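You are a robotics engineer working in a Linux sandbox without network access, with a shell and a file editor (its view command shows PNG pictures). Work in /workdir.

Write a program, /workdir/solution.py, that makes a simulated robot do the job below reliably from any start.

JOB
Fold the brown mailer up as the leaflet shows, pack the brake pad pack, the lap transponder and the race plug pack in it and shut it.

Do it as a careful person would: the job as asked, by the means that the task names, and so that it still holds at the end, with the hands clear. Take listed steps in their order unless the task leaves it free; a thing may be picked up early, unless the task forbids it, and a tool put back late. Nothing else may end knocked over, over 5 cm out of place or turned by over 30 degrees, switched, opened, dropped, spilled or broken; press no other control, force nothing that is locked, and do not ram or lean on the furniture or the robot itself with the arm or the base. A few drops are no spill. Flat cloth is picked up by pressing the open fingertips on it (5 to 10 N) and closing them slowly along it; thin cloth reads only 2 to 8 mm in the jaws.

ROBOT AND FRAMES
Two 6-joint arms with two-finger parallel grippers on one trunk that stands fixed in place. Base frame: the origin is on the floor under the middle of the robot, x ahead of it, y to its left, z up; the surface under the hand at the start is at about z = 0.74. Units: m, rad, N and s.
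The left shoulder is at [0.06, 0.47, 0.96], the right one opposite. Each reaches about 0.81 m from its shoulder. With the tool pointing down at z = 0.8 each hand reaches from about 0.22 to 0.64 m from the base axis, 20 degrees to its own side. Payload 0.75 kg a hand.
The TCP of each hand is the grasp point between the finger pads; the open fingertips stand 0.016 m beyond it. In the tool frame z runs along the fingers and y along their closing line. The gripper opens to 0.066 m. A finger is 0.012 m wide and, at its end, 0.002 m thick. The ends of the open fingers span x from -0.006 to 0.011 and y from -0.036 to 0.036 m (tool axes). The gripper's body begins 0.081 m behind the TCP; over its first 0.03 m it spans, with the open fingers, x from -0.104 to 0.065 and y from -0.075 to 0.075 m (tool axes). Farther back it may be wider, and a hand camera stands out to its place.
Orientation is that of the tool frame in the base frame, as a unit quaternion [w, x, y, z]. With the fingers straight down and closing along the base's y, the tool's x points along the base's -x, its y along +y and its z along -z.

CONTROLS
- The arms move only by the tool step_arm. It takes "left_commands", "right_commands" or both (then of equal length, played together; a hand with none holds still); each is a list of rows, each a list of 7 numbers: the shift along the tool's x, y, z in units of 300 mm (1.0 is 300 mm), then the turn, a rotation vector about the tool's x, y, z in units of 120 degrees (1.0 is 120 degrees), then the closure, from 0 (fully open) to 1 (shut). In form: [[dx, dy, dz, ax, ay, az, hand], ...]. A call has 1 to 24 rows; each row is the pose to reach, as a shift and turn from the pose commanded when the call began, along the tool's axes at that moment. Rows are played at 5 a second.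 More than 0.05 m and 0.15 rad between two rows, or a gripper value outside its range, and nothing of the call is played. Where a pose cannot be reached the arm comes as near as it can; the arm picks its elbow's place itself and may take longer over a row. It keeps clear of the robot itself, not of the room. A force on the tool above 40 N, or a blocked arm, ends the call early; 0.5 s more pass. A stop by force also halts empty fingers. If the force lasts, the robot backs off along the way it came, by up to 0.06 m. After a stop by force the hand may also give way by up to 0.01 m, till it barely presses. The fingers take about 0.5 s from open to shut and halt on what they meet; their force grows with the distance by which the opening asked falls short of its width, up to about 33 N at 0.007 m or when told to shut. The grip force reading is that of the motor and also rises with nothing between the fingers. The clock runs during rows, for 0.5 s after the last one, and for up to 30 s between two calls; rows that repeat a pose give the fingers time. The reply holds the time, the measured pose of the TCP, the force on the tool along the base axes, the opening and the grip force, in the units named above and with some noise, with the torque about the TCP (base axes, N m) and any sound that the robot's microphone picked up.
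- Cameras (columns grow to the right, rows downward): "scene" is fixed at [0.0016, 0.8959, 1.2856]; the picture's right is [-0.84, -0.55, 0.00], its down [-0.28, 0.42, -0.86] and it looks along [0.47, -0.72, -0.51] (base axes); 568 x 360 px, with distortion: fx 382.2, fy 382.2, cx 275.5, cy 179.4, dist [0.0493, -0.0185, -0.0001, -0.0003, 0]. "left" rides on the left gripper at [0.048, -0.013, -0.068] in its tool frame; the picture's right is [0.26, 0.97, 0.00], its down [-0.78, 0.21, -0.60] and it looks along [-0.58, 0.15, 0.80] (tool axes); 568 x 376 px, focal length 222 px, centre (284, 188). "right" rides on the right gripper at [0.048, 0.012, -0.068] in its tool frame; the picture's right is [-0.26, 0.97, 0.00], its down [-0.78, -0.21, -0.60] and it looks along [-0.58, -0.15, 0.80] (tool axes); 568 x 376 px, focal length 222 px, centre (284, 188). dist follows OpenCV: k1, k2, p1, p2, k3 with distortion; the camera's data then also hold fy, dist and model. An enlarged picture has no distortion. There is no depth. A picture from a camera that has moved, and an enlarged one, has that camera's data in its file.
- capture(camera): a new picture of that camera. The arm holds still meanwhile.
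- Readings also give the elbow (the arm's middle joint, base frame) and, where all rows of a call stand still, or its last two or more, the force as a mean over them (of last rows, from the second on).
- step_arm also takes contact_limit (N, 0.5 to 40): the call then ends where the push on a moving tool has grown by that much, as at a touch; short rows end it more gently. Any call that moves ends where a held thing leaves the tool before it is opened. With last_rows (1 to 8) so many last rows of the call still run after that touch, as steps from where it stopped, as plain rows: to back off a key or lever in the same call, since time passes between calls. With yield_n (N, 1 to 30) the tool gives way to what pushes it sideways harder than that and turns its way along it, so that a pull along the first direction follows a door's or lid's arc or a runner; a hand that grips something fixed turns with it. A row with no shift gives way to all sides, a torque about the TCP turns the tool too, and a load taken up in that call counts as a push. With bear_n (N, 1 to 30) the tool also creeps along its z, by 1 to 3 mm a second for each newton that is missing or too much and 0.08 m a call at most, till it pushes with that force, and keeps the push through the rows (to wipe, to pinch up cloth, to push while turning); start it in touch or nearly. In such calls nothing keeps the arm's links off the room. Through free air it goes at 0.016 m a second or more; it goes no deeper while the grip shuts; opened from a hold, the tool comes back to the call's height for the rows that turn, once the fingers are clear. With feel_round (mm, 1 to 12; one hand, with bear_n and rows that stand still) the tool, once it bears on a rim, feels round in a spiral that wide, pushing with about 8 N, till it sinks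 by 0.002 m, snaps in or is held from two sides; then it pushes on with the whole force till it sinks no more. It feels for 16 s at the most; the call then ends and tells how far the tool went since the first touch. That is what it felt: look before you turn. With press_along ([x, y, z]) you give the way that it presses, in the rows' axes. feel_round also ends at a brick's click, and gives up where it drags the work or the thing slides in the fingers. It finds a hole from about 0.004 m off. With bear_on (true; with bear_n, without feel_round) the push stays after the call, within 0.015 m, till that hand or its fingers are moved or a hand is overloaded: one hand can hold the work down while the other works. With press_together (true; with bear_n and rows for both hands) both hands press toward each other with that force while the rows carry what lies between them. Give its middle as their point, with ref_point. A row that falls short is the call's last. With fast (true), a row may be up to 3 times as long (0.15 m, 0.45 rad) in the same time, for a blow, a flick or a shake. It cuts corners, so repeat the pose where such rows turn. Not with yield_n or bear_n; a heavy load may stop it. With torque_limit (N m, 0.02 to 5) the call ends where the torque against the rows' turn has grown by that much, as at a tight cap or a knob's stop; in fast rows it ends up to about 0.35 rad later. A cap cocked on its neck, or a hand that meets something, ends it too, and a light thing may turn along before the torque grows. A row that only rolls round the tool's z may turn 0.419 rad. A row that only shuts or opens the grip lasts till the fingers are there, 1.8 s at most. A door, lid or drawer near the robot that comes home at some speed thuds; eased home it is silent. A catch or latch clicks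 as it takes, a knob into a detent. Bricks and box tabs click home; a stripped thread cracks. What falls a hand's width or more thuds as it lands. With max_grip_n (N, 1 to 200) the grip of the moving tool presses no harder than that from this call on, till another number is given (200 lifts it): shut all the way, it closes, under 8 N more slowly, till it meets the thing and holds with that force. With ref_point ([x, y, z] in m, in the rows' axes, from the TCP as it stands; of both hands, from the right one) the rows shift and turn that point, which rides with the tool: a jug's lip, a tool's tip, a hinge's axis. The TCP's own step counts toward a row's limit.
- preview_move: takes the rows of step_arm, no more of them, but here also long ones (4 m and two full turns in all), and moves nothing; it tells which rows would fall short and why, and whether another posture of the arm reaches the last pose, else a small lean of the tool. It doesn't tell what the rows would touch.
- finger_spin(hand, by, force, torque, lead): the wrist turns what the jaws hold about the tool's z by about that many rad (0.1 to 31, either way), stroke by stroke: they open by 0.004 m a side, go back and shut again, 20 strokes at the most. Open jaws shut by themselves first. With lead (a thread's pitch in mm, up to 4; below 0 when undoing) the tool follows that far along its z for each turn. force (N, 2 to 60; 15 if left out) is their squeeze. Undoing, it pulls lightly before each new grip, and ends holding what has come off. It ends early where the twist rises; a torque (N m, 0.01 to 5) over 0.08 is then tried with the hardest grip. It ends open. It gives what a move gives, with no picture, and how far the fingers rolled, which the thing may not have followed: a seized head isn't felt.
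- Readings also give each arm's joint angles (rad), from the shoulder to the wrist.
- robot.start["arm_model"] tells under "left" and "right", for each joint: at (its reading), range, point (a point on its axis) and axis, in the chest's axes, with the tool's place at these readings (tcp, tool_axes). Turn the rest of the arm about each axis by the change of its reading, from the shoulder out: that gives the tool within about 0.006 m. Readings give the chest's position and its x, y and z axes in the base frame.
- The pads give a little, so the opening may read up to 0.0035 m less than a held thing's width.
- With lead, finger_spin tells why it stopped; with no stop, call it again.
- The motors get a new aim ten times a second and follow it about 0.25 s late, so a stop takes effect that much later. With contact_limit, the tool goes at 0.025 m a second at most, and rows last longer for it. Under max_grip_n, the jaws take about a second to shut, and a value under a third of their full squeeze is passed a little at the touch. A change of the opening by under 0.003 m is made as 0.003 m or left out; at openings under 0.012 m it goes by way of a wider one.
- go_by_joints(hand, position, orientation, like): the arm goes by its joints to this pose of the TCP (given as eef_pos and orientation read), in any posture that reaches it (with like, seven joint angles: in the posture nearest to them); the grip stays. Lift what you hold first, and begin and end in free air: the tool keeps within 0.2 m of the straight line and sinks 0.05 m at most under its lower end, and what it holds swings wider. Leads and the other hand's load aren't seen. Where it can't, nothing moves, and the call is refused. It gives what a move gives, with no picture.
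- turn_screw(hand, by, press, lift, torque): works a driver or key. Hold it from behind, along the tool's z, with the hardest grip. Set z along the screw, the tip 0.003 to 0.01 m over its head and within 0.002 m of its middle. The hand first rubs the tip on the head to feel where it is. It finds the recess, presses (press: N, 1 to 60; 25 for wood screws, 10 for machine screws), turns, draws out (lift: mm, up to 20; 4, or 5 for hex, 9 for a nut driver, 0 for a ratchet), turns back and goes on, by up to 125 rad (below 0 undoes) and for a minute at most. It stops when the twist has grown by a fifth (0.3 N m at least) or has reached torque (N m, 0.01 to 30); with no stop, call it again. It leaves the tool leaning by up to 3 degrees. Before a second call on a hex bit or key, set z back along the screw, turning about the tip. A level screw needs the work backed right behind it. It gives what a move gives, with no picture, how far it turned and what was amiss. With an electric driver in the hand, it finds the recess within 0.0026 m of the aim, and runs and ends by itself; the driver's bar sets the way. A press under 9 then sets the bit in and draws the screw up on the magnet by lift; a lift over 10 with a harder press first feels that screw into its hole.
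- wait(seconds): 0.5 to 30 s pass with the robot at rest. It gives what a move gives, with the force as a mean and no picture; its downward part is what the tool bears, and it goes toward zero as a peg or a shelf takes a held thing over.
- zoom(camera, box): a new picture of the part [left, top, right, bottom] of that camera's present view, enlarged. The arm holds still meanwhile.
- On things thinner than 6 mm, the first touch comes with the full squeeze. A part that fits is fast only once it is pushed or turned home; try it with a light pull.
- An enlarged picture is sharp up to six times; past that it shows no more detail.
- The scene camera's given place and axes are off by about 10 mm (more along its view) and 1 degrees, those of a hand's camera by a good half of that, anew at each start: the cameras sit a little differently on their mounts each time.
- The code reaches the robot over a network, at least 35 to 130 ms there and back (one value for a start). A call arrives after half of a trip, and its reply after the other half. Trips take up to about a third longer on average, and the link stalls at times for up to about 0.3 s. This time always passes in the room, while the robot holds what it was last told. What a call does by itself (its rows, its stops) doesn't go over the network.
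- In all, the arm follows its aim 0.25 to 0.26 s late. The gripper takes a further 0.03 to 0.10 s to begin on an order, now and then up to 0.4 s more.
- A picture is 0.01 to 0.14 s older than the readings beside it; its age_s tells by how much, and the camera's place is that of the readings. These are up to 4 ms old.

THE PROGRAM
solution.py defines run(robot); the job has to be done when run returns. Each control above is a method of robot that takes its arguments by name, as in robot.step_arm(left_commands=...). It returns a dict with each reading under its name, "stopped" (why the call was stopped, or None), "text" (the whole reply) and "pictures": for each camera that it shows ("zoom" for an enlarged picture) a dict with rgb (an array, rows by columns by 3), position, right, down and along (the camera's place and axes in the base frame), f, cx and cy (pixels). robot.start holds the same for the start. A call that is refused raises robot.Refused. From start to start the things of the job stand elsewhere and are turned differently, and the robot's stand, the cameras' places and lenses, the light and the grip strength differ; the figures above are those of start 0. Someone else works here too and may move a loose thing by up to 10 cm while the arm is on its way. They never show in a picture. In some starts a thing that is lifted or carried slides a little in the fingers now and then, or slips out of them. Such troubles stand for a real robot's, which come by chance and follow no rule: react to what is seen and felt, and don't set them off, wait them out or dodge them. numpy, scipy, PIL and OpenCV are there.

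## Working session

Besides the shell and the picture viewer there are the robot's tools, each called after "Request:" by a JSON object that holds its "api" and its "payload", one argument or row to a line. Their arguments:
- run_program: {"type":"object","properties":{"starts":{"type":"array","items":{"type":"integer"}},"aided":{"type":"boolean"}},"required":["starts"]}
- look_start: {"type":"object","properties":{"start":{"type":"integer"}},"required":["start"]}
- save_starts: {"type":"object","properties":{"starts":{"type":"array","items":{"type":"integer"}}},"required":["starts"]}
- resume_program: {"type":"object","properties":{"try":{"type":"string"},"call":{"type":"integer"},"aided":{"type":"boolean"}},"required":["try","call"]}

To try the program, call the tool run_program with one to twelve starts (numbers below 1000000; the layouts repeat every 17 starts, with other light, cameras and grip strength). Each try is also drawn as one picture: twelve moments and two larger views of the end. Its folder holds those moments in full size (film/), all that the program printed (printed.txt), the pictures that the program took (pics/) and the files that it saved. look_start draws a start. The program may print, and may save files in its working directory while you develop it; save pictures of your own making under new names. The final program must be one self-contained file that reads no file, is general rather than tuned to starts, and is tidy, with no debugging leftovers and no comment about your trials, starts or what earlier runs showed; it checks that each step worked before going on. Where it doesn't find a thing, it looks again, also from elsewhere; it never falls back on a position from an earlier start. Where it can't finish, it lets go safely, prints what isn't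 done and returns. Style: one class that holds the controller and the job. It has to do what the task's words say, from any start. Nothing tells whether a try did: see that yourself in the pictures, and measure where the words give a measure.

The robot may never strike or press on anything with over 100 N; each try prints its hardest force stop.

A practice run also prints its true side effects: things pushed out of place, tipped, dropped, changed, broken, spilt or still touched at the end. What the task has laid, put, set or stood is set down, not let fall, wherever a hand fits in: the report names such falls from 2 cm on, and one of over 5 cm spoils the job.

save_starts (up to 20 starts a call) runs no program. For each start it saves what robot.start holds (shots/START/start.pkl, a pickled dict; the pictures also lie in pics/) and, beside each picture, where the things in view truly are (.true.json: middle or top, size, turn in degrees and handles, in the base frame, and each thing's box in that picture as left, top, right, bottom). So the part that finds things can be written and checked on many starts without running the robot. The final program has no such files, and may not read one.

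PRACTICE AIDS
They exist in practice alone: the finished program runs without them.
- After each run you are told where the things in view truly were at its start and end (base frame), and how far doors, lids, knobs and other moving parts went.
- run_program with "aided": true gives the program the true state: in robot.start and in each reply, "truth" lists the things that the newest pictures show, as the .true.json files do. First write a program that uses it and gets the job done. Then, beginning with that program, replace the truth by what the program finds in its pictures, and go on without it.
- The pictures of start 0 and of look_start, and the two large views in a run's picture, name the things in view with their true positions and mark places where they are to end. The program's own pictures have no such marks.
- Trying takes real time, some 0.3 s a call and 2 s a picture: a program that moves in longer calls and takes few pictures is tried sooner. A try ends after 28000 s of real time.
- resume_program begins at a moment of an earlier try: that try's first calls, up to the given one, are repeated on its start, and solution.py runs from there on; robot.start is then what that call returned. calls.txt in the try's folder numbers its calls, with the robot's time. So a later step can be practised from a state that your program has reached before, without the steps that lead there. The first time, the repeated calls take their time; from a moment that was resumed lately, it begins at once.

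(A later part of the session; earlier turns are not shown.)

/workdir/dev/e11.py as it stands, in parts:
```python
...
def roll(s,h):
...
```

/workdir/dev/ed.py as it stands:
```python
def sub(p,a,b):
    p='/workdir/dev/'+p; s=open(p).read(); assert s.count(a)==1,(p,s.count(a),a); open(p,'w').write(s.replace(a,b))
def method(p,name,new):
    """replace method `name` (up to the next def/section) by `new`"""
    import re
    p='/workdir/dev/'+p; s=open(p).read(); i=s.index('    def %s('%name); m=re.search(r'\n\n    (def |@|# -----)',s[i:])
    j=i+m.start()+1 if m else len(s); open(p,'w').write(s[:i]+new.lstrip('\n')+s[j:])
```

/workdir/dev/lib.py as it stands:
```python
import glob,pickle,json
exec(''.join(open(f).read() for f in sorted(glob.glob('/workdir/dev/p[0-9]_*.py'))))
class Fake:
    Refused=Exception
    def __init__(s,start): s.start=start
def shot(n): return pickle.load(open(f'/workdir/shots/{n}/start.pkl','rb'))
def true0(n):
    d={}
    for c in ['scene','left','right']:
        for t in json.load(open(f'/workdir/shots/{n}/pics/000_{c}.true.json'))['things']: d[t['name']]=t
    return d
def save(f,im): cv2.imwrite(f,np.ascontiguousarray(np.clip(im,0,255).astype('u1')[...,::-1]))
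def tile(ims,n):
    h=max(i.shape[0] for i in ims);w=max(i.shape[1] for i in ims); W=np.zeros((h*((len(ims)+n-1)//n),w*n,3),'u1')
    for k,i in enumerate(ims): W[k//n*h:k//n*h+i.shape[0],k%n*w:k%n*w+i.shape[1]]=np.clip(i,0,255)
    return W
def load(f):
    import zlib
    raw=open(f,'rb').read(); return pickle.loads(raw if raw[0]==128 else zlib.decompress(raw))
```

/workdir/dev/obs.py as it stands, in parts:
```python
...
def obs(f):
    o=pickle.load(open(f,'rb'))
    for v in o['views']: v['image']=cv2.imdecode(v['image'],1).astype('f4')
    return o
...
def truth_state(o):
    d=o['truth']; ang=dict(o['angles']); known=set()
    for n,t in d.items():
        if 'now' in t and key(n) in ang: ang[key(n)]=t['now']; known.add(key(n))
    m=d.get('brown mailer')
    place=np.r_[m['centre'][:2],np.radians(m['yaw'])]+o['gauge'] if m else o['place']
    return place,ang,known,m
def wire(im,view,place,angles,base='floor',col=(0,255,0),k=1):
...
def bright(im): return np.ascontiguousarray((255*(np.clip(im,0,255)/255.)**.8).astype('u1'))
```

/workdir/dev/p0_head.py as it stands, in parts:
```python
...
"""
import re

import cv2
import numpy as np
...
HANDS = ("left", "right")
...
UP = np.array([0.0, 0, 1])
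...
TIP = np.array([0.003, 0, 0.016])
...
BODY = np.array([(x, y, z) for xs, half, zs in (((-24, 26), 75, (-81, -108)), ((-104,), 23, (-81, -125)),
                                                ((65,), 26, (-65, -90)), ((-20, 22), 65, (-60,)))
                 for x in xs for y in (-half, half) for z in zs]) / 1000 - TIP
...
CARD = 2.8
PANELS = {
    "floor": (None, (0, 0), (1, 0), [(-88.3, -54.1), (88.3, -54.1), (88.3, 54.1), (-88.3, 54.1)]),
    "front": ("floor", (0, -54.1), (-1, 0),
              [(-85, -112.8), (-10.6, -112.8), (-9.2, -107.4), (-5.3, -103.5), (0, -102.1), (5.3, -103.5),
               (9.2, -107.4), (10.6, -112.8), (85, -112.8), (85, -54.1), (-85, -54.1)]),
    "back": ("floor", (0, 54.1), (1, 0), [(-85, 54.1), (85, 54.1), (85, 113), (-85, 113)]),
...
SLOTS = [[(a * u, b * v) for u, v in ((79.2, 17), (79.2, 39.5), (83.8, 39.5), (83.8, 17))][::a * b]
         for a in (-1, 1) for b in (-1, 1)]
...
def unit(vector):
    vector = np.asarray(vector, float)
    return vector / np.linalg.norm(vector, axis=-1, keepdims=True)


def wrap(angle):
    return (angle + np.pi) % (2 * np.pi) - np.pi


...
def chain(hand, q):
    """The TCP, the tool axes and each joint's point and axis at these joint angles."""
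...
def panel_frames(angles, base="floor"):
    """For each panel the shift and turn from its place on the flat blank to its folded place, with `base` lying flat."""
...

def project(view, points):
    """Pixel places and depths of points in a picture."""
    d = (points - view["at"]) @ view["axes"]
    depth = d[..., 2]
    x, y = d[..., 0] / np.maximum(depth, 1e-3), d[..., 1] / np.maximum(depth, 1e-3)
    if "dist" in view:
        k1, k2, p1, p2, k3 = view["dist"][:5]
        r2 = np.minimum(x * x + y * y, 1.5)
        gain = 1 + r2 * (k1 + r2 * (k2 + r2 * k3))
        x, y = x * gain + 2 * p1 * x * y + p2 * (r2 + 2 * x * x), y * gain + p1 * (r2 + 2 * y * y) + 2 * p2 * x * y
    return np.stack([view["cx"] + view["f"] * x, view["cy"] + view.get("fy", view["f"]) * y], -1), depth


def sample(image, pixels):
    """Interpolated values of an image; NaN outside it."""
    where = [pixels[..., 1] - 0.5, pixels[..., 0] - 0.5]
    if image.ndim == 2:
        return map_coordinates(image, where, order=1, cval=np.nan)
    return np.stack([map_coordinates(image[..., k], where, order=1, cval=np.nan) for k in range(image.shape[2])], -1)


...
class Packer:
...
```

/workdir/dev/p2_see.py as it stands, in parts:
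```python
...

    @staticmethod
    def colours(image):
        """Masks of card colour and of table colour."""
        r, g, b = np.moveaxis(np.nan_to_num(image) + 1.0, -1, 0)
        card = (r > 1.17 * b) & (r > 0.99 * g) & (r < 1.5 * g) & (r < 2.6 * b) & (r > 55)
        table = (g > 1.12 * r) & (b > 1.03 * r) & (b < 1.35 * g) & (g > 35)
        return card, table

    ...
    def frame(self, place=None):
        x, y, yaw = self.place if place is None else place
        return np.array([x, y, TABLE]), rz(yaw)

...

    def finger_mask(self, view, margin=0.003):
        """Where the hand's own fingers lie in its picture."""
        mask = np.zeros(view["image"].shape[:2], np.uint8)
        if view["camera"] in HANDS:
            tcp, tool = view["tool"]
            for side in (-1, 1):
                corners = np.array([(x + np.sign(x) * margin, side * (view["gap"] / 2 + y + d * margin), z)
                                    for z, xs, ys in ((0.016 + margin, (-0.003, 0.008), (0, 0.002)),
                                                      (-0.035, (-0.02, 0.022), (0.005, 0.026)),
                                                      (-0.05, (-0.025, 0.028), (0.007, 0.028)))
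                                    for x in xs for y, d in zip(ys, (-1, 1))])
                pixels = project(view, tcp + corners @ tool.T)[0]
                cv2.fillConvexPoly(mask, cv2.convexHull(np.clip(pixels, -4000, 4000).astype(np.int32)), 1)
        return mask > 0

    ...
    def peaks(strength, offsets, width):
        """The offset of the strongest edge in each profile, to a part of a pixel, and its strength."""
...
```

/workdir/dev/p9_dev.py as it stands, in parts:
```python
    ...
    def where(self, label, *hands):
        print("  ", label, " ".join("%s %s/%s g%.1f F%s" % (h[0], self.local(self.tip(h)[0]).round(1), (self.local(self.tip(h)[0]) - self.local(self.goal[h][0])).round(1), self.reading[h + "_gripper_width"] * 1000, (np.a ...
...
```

View /tmp/a.png

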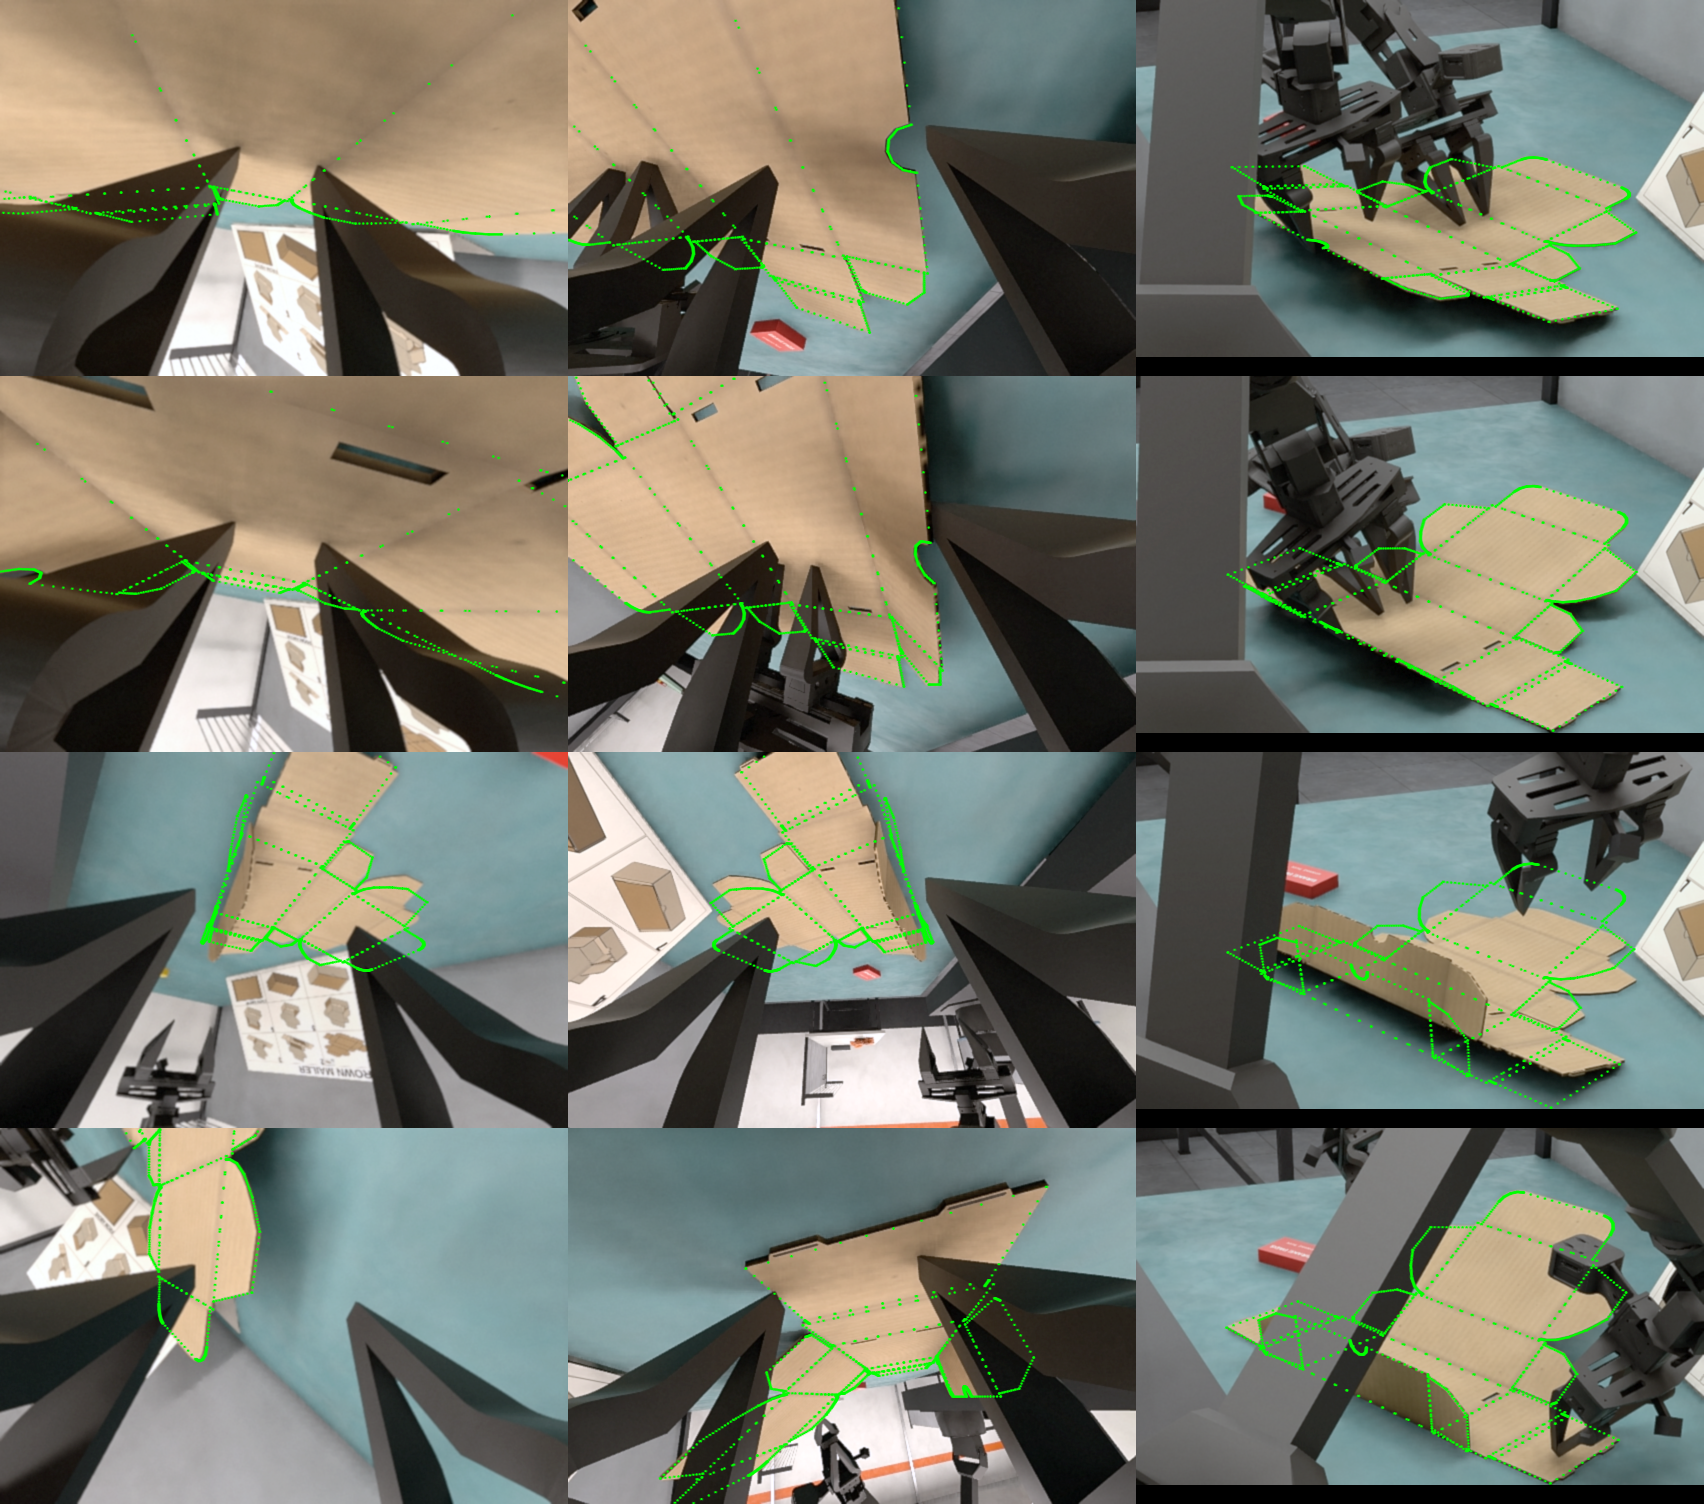

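```bash
cd /workdir; python3 - <<'EOF'
exec(open('/workdir/dev/obs.py').read())
for f in sorted(glob.glob('/workdir/data/052_15/o*.pkl')):
    o=pickle.load(open(f,'rb')); print(f[-7:-4],o['label'],len(o['views']),end='; ')
print()
for f in sorted(glob.glob('/workdir/data/049_15/o*.pkl')):
    o=pickle.load(open(f,'rb')); print(f[-7:-4],o['label'],len(o['views']),end='; ')
EOF
cat > dev/ov.py <<'EOF'
import sys
exec(open('/workdir/dev/obs.py').read())
ims=[]
for a in sys.argv[1:]:
    raw=a.endswith('r'); r,n=a.rstrip('r').split('/')
    o=obs('/workdir/data/%s/o%03d.pkl'%(r,int(n))); p,a,k,m=truth_state(o)
    for v in o['views']:
        im=bright(v['image']); raw or wire(im,v,p if m['tilt']<2 else o['place'],a,o['base']); ims.append(im)
save('/tmp/a.png',tile(ims,3))
EOF
```

```text
293 obs:right outer,right inner 3; 298 obs: 3; 307 raised 1; 313 obs:left inner 3; 315 under 1; 318 48 1; 323 obs:left outer,left inner 3; 327 over 1; 333 obs: 3; 337 eased 1; 346 obs:left outer,left inner 3; 350 pick 1; 361 over 2; 365 packed brake pad pack 1; 370 obs: 3; 376 pick 1; 387 over 2; 391 packed lap transponder 1; 396 obs: 3; 400 pick 1; 411 over 2; 415 packed race plug pack 1; 420 obs: 3; 432 obs:left wing,right wing,lid 3; 437 wings over 1; 443 obs:left wing,right wing,lid 3; 448 obs:lid,tuck 3; 453 105 1; 459 obs:lid,tuck 3; 465 lid bent 2; 469 62 2; 480 obs:lid,tuck 3; 
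020 survey 11; 068 survey 13; 069 ready 1; 074 obs:back 3; 083 raised 1; 088 obs:back 3; 092 under 1; 096 obs:front 3; 099 72 1; 105 obs:front 3; 109 front over 1; 116 obs:front,back,left front ear,right front ear 3; 121 obs:back 3; 125 72 1; 133 obs:back 3; 139 back over 2; 147 obs:back,lid,front 3; 153 obs: 3; 158 obs: 3; 163 right front ear over 1; 169 obs:right front ear,front 3; 175 right back ear over 1; 181 obs:right back ear,back 3; 188 obs:front 3; 195 obs:back 3; 202 obs: 3; 207 left front ear over 1; 213 obs:left front ear,front 3; 219 left back ear over 1; 225 obs:left back ear,back 3; 232 obs:front 3; 239 obs:back 3; 246 obs: 3; 255 raised 1; 261 obs:right inner 3; 263 under 1; 266 48 1; 271 obs:right outer,right inner 3; 275 over 1; 281 obs: 3; 285 eased 1; 296 obs:right outer,right inner 3; 301 obs: 3; 309 raised 1; 315 obs:left inner 3; 317 under 1; 320 48 1; 325 obs:left outer,left inner 3; 329 over 1; 335 obs: 3; 339 eased 1; 350 obs:left outer,left inner 3; 356 pick 1; 367 over 2; 371 packed brake pad pack 1; 373 packed brake pad pack 1; 378 obs: 3; 381 pick 1; 392 over 2; 396 packed lap transponder 1; 398 packed lap transponder 1; 403 obs: 3; 408 pick 1; 419 over 2; 423 packed race plug pack 1; 428 obs: 3; 440 obs:left wing,right wing,lid 3; 445 wings over 1; 451 obs:left wing,right wing,lid 3; 456 obs:lid,tuck 3; 461 105 1; 467 obs:lid,tuck 3; 474 lid bent 2; 478 62 2; 489 obs:lid,tuck 3; 
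```

```bash
cd /workdir; python3 dev/ov.py 049_15/147r 049_15/181r 049_15/239r 052_15/313r
```

```text
(no output)
```

View /tmp/a.png

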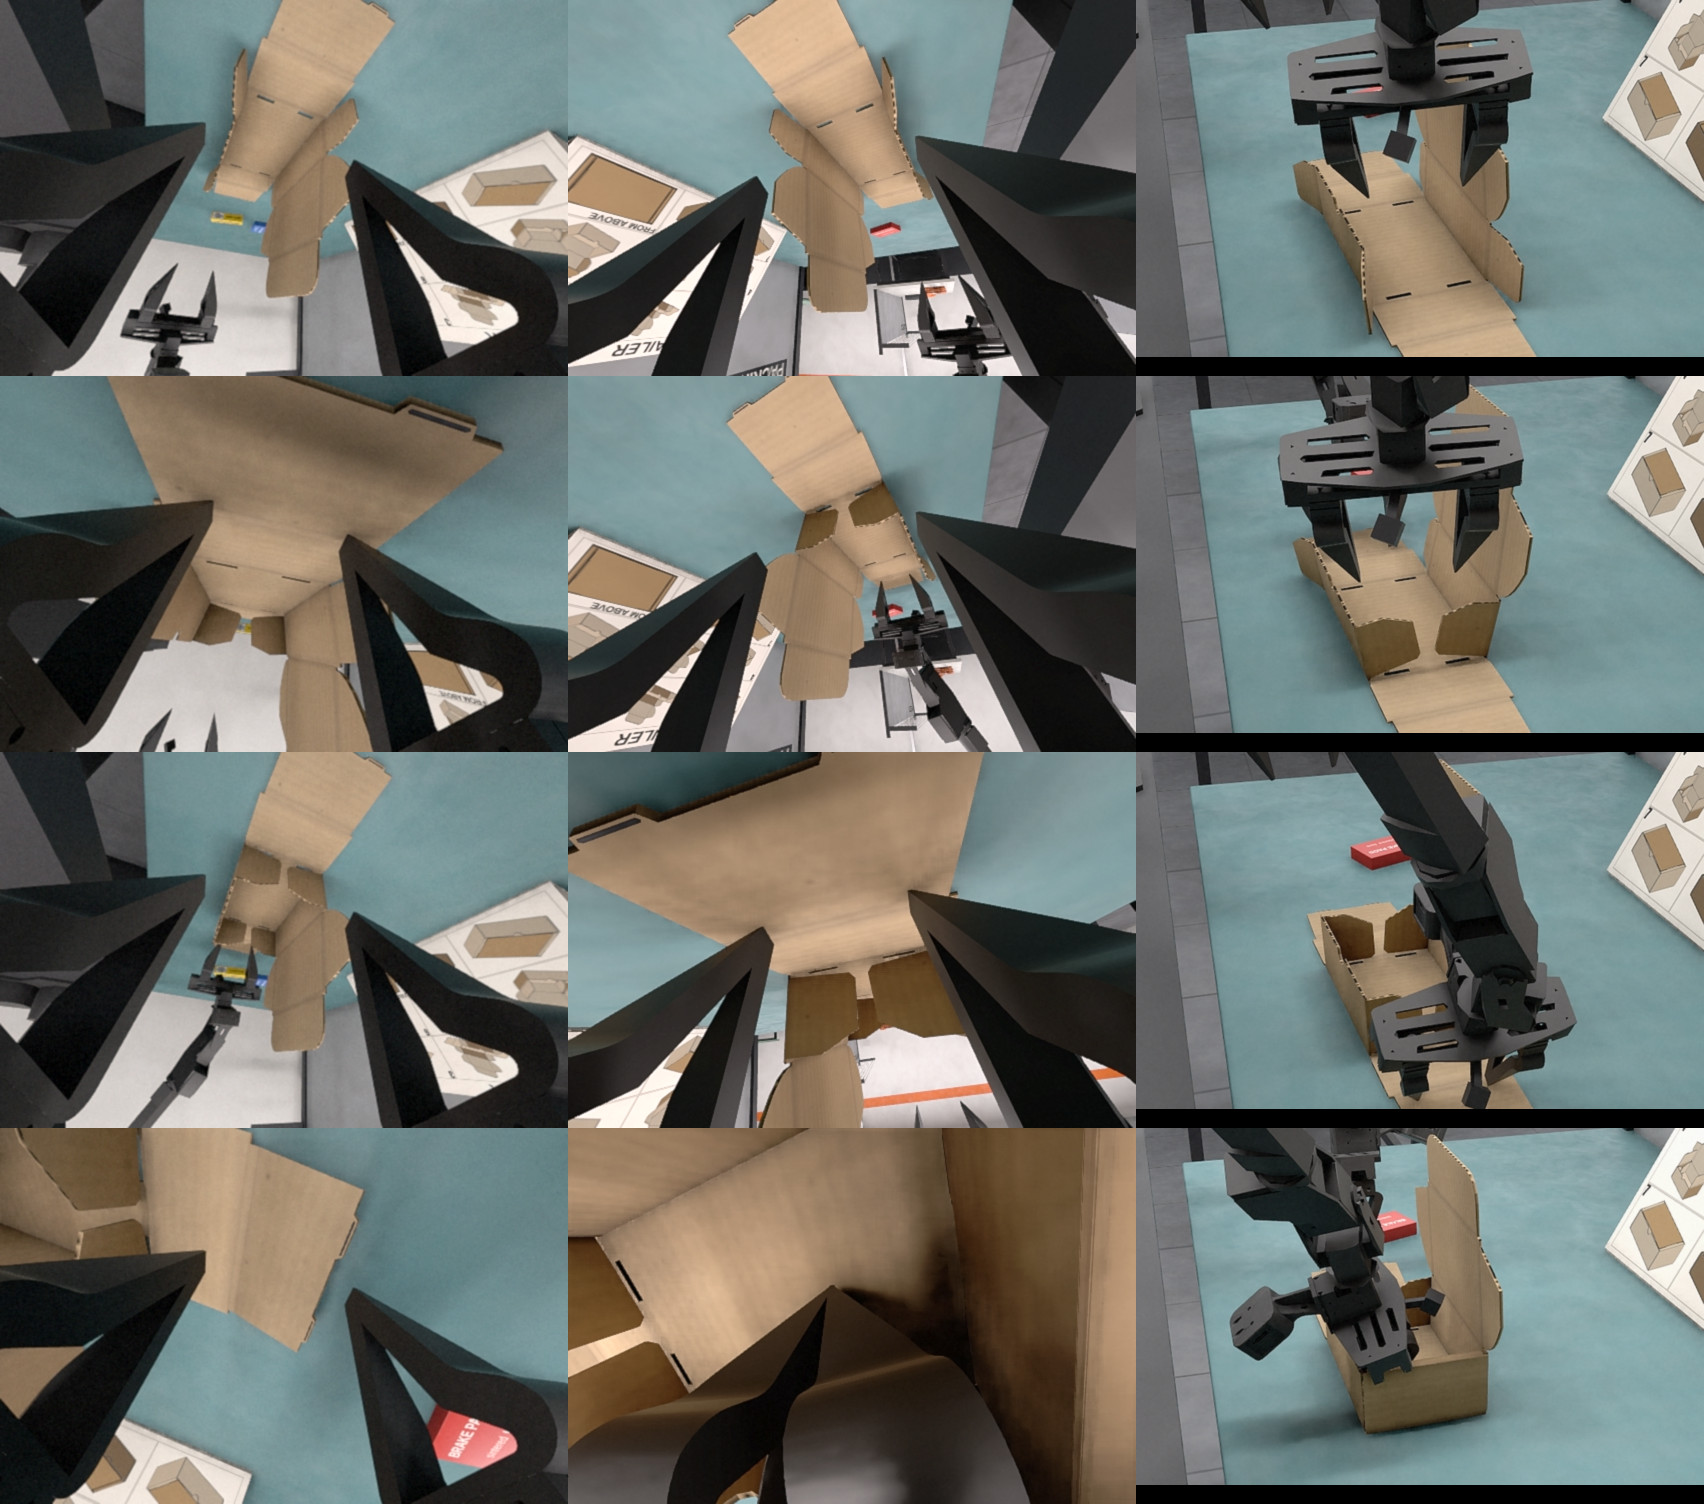

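```bash
cd /workdir; cp -r dev /tmp/dev_ctx7; python3 - <<'EOF'
exec(open('/workdir/dev/ed.py').read())
sub('p0_head.py','''def project(view, points):''','''@cache
def blank_map():
    """The number of the panel at each half millimetre of the flat blank; -1 beside it."""
    labels = np.full((1200, 1200), -1, np.int32)
    for number, panel in enumerate(PANELS.values()):
        cv2.fillPoly(labels, [np.int32(np.array(panel[3])[:, ::-1] * 2 + 600)], number)
    return labels


def panel_at(points):
    cells = np.clip(points[..., :2] * 2000 + 600, 0, 1199).astype(int)
    return blank_map()[cells[..., 0], cells[..., 1]]


@cache
def panel_rims(step):
    """Points round each panel and slot of the flat blank, the directions outwards there and the panels' numbers."""
    rows = []
    for number, outline in [*enumerate(panel[3] for panel in PANELS.values()), *((0, slot) for slot in SLOTS)]:
        for a, b in zip(np.array(outline, float), np.roll(outline, -1, 0)):
            count, out = int(np.linalg.norm(b - a) / step + 0.3), unit([b[1] - a[1], a[0] - b[0]])
            rows += [(*(a + (b - a) * (k + 0.5) / count), CARD, *out, 0, number) for k in range(count)]
    rows = np.array([row for row in rows if not (abs(row[0]) > 210 and 15 < abs(row[1]) < 41)])
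    return rows[:, :3] / 1000, rows[:, 3:6], rows[:, 6].astype(int)


def blank_edges(step=5.0):
    """Points along the cut edges of the flat blank's upper face and the directions out of the card there."""
    points, out, _ = panel_rims(step)
    slot = (np.abs(points[:, 0]) < 0.085) & (np.abs(points[:, 1]) < 0.04)
    cut = slot | (panel_at(points + 0.0025 * out) < 0)
    return points[cut], out[cut]


@cache
def card_edges():
    """The rims of both faces of each panel: points, directions outwards, panels, and creases (0 at a cut edge)."""
    points, out, owner = (np.concatenate([part, part]) for part in panel_rims(6.0))
    points[len(points) // 2:, 2] = 0
    beyond = panel_at(points + 0.001 * out)
    crease = np.maximum(owner, beyond) * (beyond >= 0) * (beyond != owner)
    return points + out * ((crease > 0) * (CARD / 2000 - points[:, 2]))[:, None], out, owner, crease


def project(view, points):''')
sub('p0_head.py','import re\n','import re\nfrom functools import cache\n')
import re
p='/workdir/dev/p2_see.py'; s=open(p).read(); i=s.index('    @staticmethod\n    def blank_edges'); j=s.index('    def finger_mask'); open(p,'w').write(s[:i]+s[j:])
import os; os.system("sed -i 's/self\\.blank_edges/blank_edges/g' /workdir/dev/p[0-9]_*.py")
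method('p2_see.py','finger_mask','''
    def finger_mask(self, view, margin=0.003, hands=None):
        """Where fingers lie in a picture: the camera's own, or those of the hands that took these other pictures."""
        mask = np.zeros(view["image"].shape[:2], np.uint8)
        for hand in hands or [view][:view["camera"] in HANDS]:
            tcp, tool = hand["tool"]
            for side in (-1, 1):
                finger = np.array([(x + np.sign(x) * margin, side * (hand["gap"] / 2 + y + d * margin), z)
                                   for z, xs, ys in ((0.016 + margin, (-0.003, 0.008), (0, 0.002)),
                                                     (-0.035, (-0.02, 0.022), (0.005, 0.026)),
                                                     (-0.06, (-0.025, 0.028), (0.007, 0.028)))
                                   for x in xs for y, d in zip(ys, (-1, 1))])
                paint(mask, view, tcp + finger @ tool.T)
        return mask > 0
''')
sub('p0_head.py','''def sample(image, pixels):''','''def paint(mask, view, points):
    """Marks the hull of those points that lie before the camera."""
    pixels, depth = project(view, points)
    if (depth > 0.002).any():
        cv2.fillConvexPoly(mask, cv2.convexHull(np.int32(np.clip(pixels[depth > 0.002], -20000, 20000))), 1)


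def sample(image, pixels):''')
EOF
cat > dev/p3_a_observe.py <<'EOF'
    # ---------------------------------------------------------------- seeing how far the mailer is folded

    def evidence(self, view, views):
        """Adds maps to a view: where the robot hides the mailer, where card and background are, and edges by direction."""
        hands = [other for other in views if other["camera"] in HANDS]
        hidden = np.uint8(self.finger_mask(view, 0.002, hands))
        for hand in hands:
            if hand["camera"] != view["camera"]:
                tcp, tool = hand["tool"]
                for part in np.split(BODY + TIP, [8, 12, 16]):
                    paint(hidden, view, tcp + np.vstack([part, part * [0.2, 0.5, 0] - 0.11 * UP]) @ tool.T)
                joints = [*chain(hand["camera"], hand["q"])[2][1:4], tcp - 0.13 * tool[:, 2]]
                for a, b in zip(joints, joints[1:]):
                    paint(hidden, view, np.vstack([p + 0.055 * s * np.eye(3) for p in np.linspace(a, b, 9) for s in (-1, 1)]))
        image, free = view["image"], hidden == 0
        card, table = self.colours(image)
        bright = ~card & (image.min(-1) > 110)
        tone = np.log(image + 20) @ np.float32([[1, 1.5], [0, 0], [0, -1.5]])
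        dy, dx = np.gradient(cv2.GaussianBlur(tone, (0, 0), 0.8), axis=(0, 1))
        near = cv2.dilate(np.uint8(card), np.ones((7, 7), np.uint8)) * free
        slopes = np.array([np.linalg.norm(dx * np.cos(a) + dy * np.sin(a), axis=-1) for a in np.float32(np.arange(8) * np.pi / 8)])
        edges = np.clip(slopes / 0.03 - 0.4, 0, 1) * (slopes > 0.88 * slopes.max(0)) * near
        view.update(hidden=~free, tone=tone, card=np.float32(card),
                    region=cv2.resize(np.float32(card * 1.0 - (table | bright)) * free, None, fx=0.5, fy=0.5, interpolation=cv2.INTER_AREA),
                    edges=np.array([cv2.GaussianBlur(cv2.dilate(e, np.ones((4, 4), np.uint8)), (0, 0), 1.5) for e in edges]))

    def folded(self, state):
        """Each panel's origin and axes, and the points and directions of all edges, for a place and crease angles."""
        origin, axes = self.frame(state[:3])
        shifts, turns = map(np.array, zip(*panel_frames(dict(zip(PANELS, state[3:])), self.base).values()))
        shifts, turns = origin + shifts @ axes.T / 1000, axes @ turns
        points, out, owner, _ = card_edges()
        along = out[:, [1, 0, 2]] * [-1, 1, 0]
        return shifts, turns, shifts[owner] + np.einsum("nij,nj->ni", turns[owner], points), np.einsum("nij,nj->ni", turns[owner], along)

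    def in_sight(self, view, state, model):
        """The edge points that a camera sees: their numbers, their pixels and the pixel steps of a millimetre along them."""
        shifts, turns, points, along = model
        flat, out, owner, crease = card_edges()
        eyes = np.einsum("kji,kj->ki", turns, view["at"] - shifts)
        ray = eyes[owner] - flat
        face = ray[:, 2] * (flat[:, 2] - CARD / 2000) > 0
        pixels, depth = project(view, points)
        seen = np.flatnonzero(np.where(crease > 0, face & (np.abs(state[3 + crease]) > 30), face | ((ray * out).sum(1) > 0))
                              & (depth > 0.03) & np.all((pixels > 3) & (pixels < np.array(view["card"].shape[::-1]) - 3), 1))
        seen = seen[~view["hidden"][tuple(pixels[seen, ::-1].astype(int).T)]]
        rays = (points[seen] - view["at"]) @ turns
        share = (CARD / 2000 - eyes[:, 2:]) / (rays[..., 2] + 1e-12)
        panel = np.arange(len(PANELS))[:, None]
        behind = (share > 0) & (share < 0.995) & (panel != owner[seen]) & (panel_at(eyes[:, None] + share[..., None] * rays) == panel)
        seen = seen[~behind.any(0)]
        return seen, pixels[seen], project(view, points[seen] + 0.001 * along[seen])[0] - pixels[seen]

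    def outline(self, view, model):
        """The mailer's silhouette at half the picture's size."""
        flat, _, owner, _ = card_edges()
        pixels, depth = project(view, model[2])
        mask, pixels = np.zeros(view["region"].shape, np.uint8), np.int32(np.clip(pixels, -4000, 4000) * 2 - 2)
        for panel in np.unique(owner[depth > 0.012]):
            cv2.fillConvexPoly(mask, cv2.convexHull(pixels[(owner == panel) & (depth > 0.012)]), 1, shift=2)
        return mask

    def agreement(self, views, state):
        """How well the mailer in this state explains the card colour and the edges in the pictures."""
        model, total = self.folded(state), 0.0
        for view in views:
            _, pixels, steps = self.in_sight(view, state, model)
            way = np.round(np.arctan2(-steps[:, 0], steps[:, 1]) * 8 / np.pi).astype(int) % 8
            support = view["edges"][(way, *pixels[:, ::-1].astype(int).T)]
            total += 12 * (support - 0.35) @ np.minimum(np.hypot(*steps.T), 2) + (view["region"] * self.outline(view, model)).sum()
        return total

    def refine(self, views, state, expected, spread):
        """Fits the state to the nearest edges; returns it, its uncertainty and the share of the edges that were found."""
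        size = len(state)
        prior = np.diag(np.r_[spread, [0.0007] * 3 * len(views)] ** -2.0)
        x, mean = (np.r_[s, np.zeros(3 * len(views))] for s in (state, expected))
        for reach in (0.005, 0.004, 0.003, 0.002, 0.002):
            model = self.folded(x[:size])
            moved = [self.folded(x[:size] + step)[2] for step in 1e-3 * np.diag(spread)]
            normal, gradient, found = prior.copy(), prior @ (x - mean), []
            for k, view in enumerate(views):
                free = np.r_[:size, size + 3 * k:size + 3 * k + 3]
                view = dict(view, at=view["at"] + x[free[-3:]])
                seen, pixels, steps = self.in_sight(view, x, model)
                across, scale = unit(steps[:, ::-1] * [1, -1] + 1e-12), view["f"] / project(view, model[2][seen])[1]
                offsets = np.arange(-24, 24.1, 0.5)
                line = pixels[:, None] + offsets[:, None] * across[:, None]
                tone = np.mean([sample(view["tone"], line + s * steps[:, None]) for s in (-2, 0, 2)], 0)
                card = sample(view["card"], line)
                strength = np.linalg.norm(tone[:, 8:-4] - tone[:, 4:-8], axis=-1) * (card[:, :-12] + card[:, 12:] > 0.5)
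                width = np.clip(reach * scale, 2, 20)
                shift, strength = self.peaks(np.sqrt(strength) * np.exp(-0.3 * (offsets[6:-6] / width[:, None]) ** 2), offsets[6:-6], width)
                points = np.array([m[seen] for m in moved] + [model[2][seen] - 1e-5 * e for e in np.eye(3)])
                slope = ((project(view, points)[0] - pixels) * across).sum(-1).T / np.r_[1e-3 * spread, [1e-5] * 3]
                noise = 0.5 + 0.0005 * scale
                weight = np.clip(strength / 0.2 - 1, 0, 1) / (1 + (2.5 * shift / width) ** 2) / (5 * noise ** 2)
                normal[np.ix_(free, free)] += slope.T @ (slope * weight[:, None])
                gradient[free] -= slope.T @ (shift * weight)
                found += list(strength > 0.22)
            x = x - np.linalg.solve(normal, gradient)
        return x[:size], np.sqrt(np.diag(np.linalg.inv(normal)))[:size], np.sum(found) / max(len(found), 60)

    def fit_mailer(self, views, creases, far=False):
        """Searches round the expected state, widely in these creases, for the state that the pictures show."""
        expected = np.r_[self.place, list(self.angles.values())]
        wide = [3 + list(PANELS).index(name) for name in creases]
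        spread = np.r_[0.02, 0.02, 0.15, [5.0] * len(PANELS)]
        spread[wide] = 25
        searches = [(k, step * spread[k], 5) for step in ((1.2, 0.8, 0.4, 0.15) if far else (0.15,)) for k in range(3)]
        searches += [(k, 4, 20) for k in wide] + [(k, 0.08 * spread[k], 3) for k in range(3)] + [(k, 1.5, 3) for k in wide]
        state = expected.copy()
        for k, step, count in searches:
            trials = state + np.outer(np.arange(-count, count + 1) * step, np.eye(len(state))[k])
            state = max((t for t in trials if k < 3 or -40 < t[k] < 170),
                        key=lambda t: self.agreement(views, t) - 40 * abs(t[k] - expected[k]) / spread[k])
        return self.refine(views, state, expected, spread)

EOF
cat > dev/t_obs.py <<'EOF'
import sys,time
exec(open('/workdir/dev/obs.py').read())
cv2.setNumThreads(1)
def ab(n): return "".join(w[0] for w in n.split()).upper() if " " in n else n
def one(f,draw=False):
    o=obs(f)
    if not o['label'].startswith('obs'): return
    p,a,known,m=truth_state(o)
    s=Packer(Fake(shot(0))); s.place,s.angles,s.base=o['place'],o['angles'],o['base']
    if m and m['tilt']>5: s.base='back'
    cr=[c for c in o['label'][4:].split(',') if c]; t=time.time(); V=o['views']
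    for v in V: s.evidence(v,V)
    x,sd,q=s.fit_mailer(V,cr)
    c=s.folded(x); ctr=c[0][0]+c[1][0]@[0,0,.0014]
    e=np.r_[(ctr[:2]-p[:2])*1000,np.degrees(wrap(x[2]-p[2]))]; E={n:x[3+i]-a[n] for i,n in enumerate(PANELS) if n in known}
    if draw:
        ims=[]
        for v in V:
            im=bright(v['image']); im[v['hidden']]=im[v['hidden']]//2+np.uint8([40,0,60])
            for px in s.in_sight(v,x,c)[1]: cv2.circle(im,(int(px[0]*16-8),int(px[1]*16-8)),12,(0,255,0),-1,cv2.LINE_AA,4)
            ims.append(im)
        return ims
    return '%s q%.2f %5.1f %5.1f %5.1f %.0fs | %s | %s'%(f[14:-4].replace('/o','/'),q,*e,time.time()-t,' '.join('%s %.0f%+.1f(%.1f)'%(ab(n),a[n],E.get(n,np.nan),sd[3+list(PANELS).index(n)]) for n in cr),' '.join('%s %.0f%+.0f'%(ab(n),a[n],d) for n,d in E.items() if abs(d)>3 and n not in cr))
if __name__=='__main__':
    if sys.argv[1]=='draw':
        save('/tmp/a.png',tile(sum([one('/workdir/data/%s/o%s.pkl'%tuple(a.split('/')),True) for a in sys.argv[2:]],[]),3))
    else:
        from multiprocessing import Pool
        fs=sum([sorted(glob.glob('/workdir/data/%s/o*.pkl'%a)) for a in sys.argv[1:]],[])
        for r in Pool(2).imap(one,fs):
            if r: print(r)
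EOF
export OMP_NUM_THREADS=1 OPENBLAS_NUM_THREADS=1; time python3 dev/t_obs.py 049_15 052_15
```

```text
049_15/074 q1.00  -0.0   0.2   0.1 1s | back -0+0.1(0.3) | 
049_15/088 q1.00   0.5   0.5   0.0 1s | back 16-0.5(0.2) | 
049_15/096 q0.94   0.7   0.4   0.1 1s | front 41+0.1(0.4) | 
049_15/105 q0.93   0.7  -0.1   0.3 1s | front 36-0.1(0.4) | 
049_15/116 q0.97   1.2   0.1   0.5 1s | front 87+0.9(0.4) back 15+nan(0.2) LFE -17-1.3(0.7) RFE -17-0.6(0.6) | 
049_15/121 q0.96   1.4   0.9   0.7 1s | back 15-0.5(0.9) | 
049_15/133 q0.96   1.7  -0.0   0.6 1s | back 33+nan(0.6) | 
049_15/147 q0.94   0.4  -0.1   0.6 1s | back 87+nan(0.6) lid 5+nan(0.9) front 87+nan(0.2) | RBE -12+10
049_15/153 q0.97   0.4   0.2   0.5 1s |  | LBE -12+8
049_15/158 q0.99   0.9   0.4   0.6 1s |  | 
049_15/169 q0.98   0.7   0.2   0.5 1s | RFE 95-0.7(1.3) front 79+0.2(0.3) | 
049_15/181 q0.97   0.8  -0.1   0.6 1s | RBE 92+nan(1.0) back 78+0.2(0.5) | 
049_15/188 q0.99   0.9   0.1   0.5 1s | front 87+0.2(0.3) | 
049_15/195 q0.98   1.0  -0.7   0.6 1s | back 87+0.2(0.5) | 
049_15/202 q0.98   0.4   0.2   0.6 1s |  | 
049_15/213 q0.98   0.5  -0.7   0.7 1s | LFE 93+0.8(1.4) front 80+0.1(0.3) | 
049_15/225 q0.97   0.6  -0.4   0.7 1s | LBE 92+nan(1.2) back 77-0.0(0.5) | 
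049_15/232 q0.98   0.7  -0.5   0.7 1s | front 88-0.6(0.3) | 
049_15/239 q0.97   0.8   0.1   0.8 1s | back 85+0.1(0.5) | 
049_15/246 q0.92   0.1   0.2   0.6 1s |  | 
049_15/261 q0.92  -0.2  -0.7   0.2 1s | RI 7+1.4(5.4) | 
049_15/271 q0.89  -0.0  -0.5   0.2 1s | RO 23-0.2(0.6) RI 7-0.7(4.5) | 
049_15/281 q0.84  -0.4  -0.2   0.1 1s |  | RT 75-8 RI 17+9
049_15/296 q0.95  -0.1  -0.4   0.4 1s | RO 51-0.5(0.3) RI 63-19.5(4.2) | RFE 89+5 RT 53+19
049_15/301 q0.87  -0.1   0.4   0.1 1s |  | RFE 98-9 RBE 98-4 RT 37+17 RI 83-17
049_15/315 q0.84   0.4   0.4   0.0 1s | LI 5+8.2(5.5) | LT 11-9 RFE 118-19 RBE 117-20
049_15/325 q0.80   0.6   0.4   0.0 1s | LO 21+0.6(0.7) LI 5+8.0(4.4) | LT 11-8 RFE 116-3
049_15/335 q0.62   0.3  -0.7   0.1 1s |  | LO 86+5 LT 78-14 LI 14+9 RFE 95+19
049_15/350 q0.82   0.7  -1.6   0.3 1s | LO 50-0.6(0.5) LI 48-13.2(4.5) | LFE 88+8 LBE 88+11 LT 55+17 RO 46+7 RT 48-12 RI 59+20
049_15/378 q0.84   0.2  -0.2   0.1 1s |  | LO 41+6 RBE 92+22
049_15/403 q0.85   0.8  -0.5   0.3 1s |  | RFE 87+5
049_15/428 q0.84   0.6   0.3   0.3 1s |  | RBE 92-3
049_15/440 q0.72   0.4   0.3  -0.5 1s | LW 47-0.5(0.9) RW 50-1.1(0.7) lid 4-1.8(0.7) | RO 49-6 RT 54-9
049_15/451 q0.81   0.1  -0.7   0.1 1s | LW 44-5.4(0.8) RW 44-3.4(0.8) lid 4+nan(0.8) | LBE 88+5 LO 47-4
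049_15/456 q0.74   0.5   0.6  -0.3 1s | lid 5-3.7(1.1) tuck 0+nan(2.0) | LO 44+3 LT 64-9 LI 55-5
049_15/467 q0.79   0.8  -0.7   0.5 1s | lid -2+0.3(0.8) tuck 56-0.7(0.6) | LBE 93-9 LT 73-6 LI 50+7
049_15/489 q0.36  63.5  -4.0  -0.1 1s | lid 91+nan(1.8) tuck 64-35.8(1.5) | LT 55+19 LI 48+3 LW -5+49
052_15/293 q0.95   0.2   0.7   0.4 1s | RO 90-1.1(0.5) RI 99+5.3(3.4) | RFE 90+7 RBE 90+5 RT 80+5
052_15/298 q0.89   0.6  -0.9   0.2 1s |  | RFE 90-4
052_15/313 q0.79   0.8   0.1   0.4 1s | LI 8+6.5(5.5) | LT 10-9 RFE 90-4 RT 80+5
052_15/323 q0.83  -0.1   0.3   0.5 1s | LO 21+1.0(0.8) LI 8+6.3(4.7) | LT 10-7
052_15/333 q0.76   0.2   1.0   0.1 1s |  | LT 70-4 LI 19+6 RT 80+4
052_15/346 q0.90   1.1   0.0   0.7 1s | LO 90+0.5(0.6) LI 98-0.1(3.9) | LFE 90+6 LBE 90+7 LT 81+7 RT 80+3
052_15/370 q0.91   0.3  -0.7   0.5 1s |  | LFE 90-5 LT 81-7
052_15/396 q0.90  -0.2  -0.5   0.4 1s |  | LFE 90-4 LT 81-7 RBE 90-6
052_15/420 q0.88   0.3  -0.5   0.4 1s |  | LFE 90-4 LT 81-7 RBE 90-6
052_15/432 q0.81   0.8   0.4   0.3 1s | LW 48+1.2(0.7) RW 48+0.3(0.6) lid 5-1.5(0.7) | tuck 0+3 LT 81+4 LI 98-3 RT 80-7
052_15/443 q0.89  -0.0  -0.4   0.0 1s | LW 90+1.7(1.7) RW 88+0.1(1.7) lid 5+nan(0.8) | LFE 90-5 LT 81-4
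052_15/448 q0.83   0.4  -0.2  -0.3 1s | lid 5-0.8(0.9) tuck 0-2.5(1.8) | 
052_15/459 q0.79   0.9  -0.6   0.2 1s | lid 1-0.7(0.9) tuck 56-0.5(0.6) | 
052_15/480 q0.85   0.4  -1.0  -0.3 1s | lid 91-4.4(0.6) tuck 89+nan(0.6) | LT 81+4 RT 80+7
real	0m20.666s
user	0m39.091s
sys	0m0.472s
```

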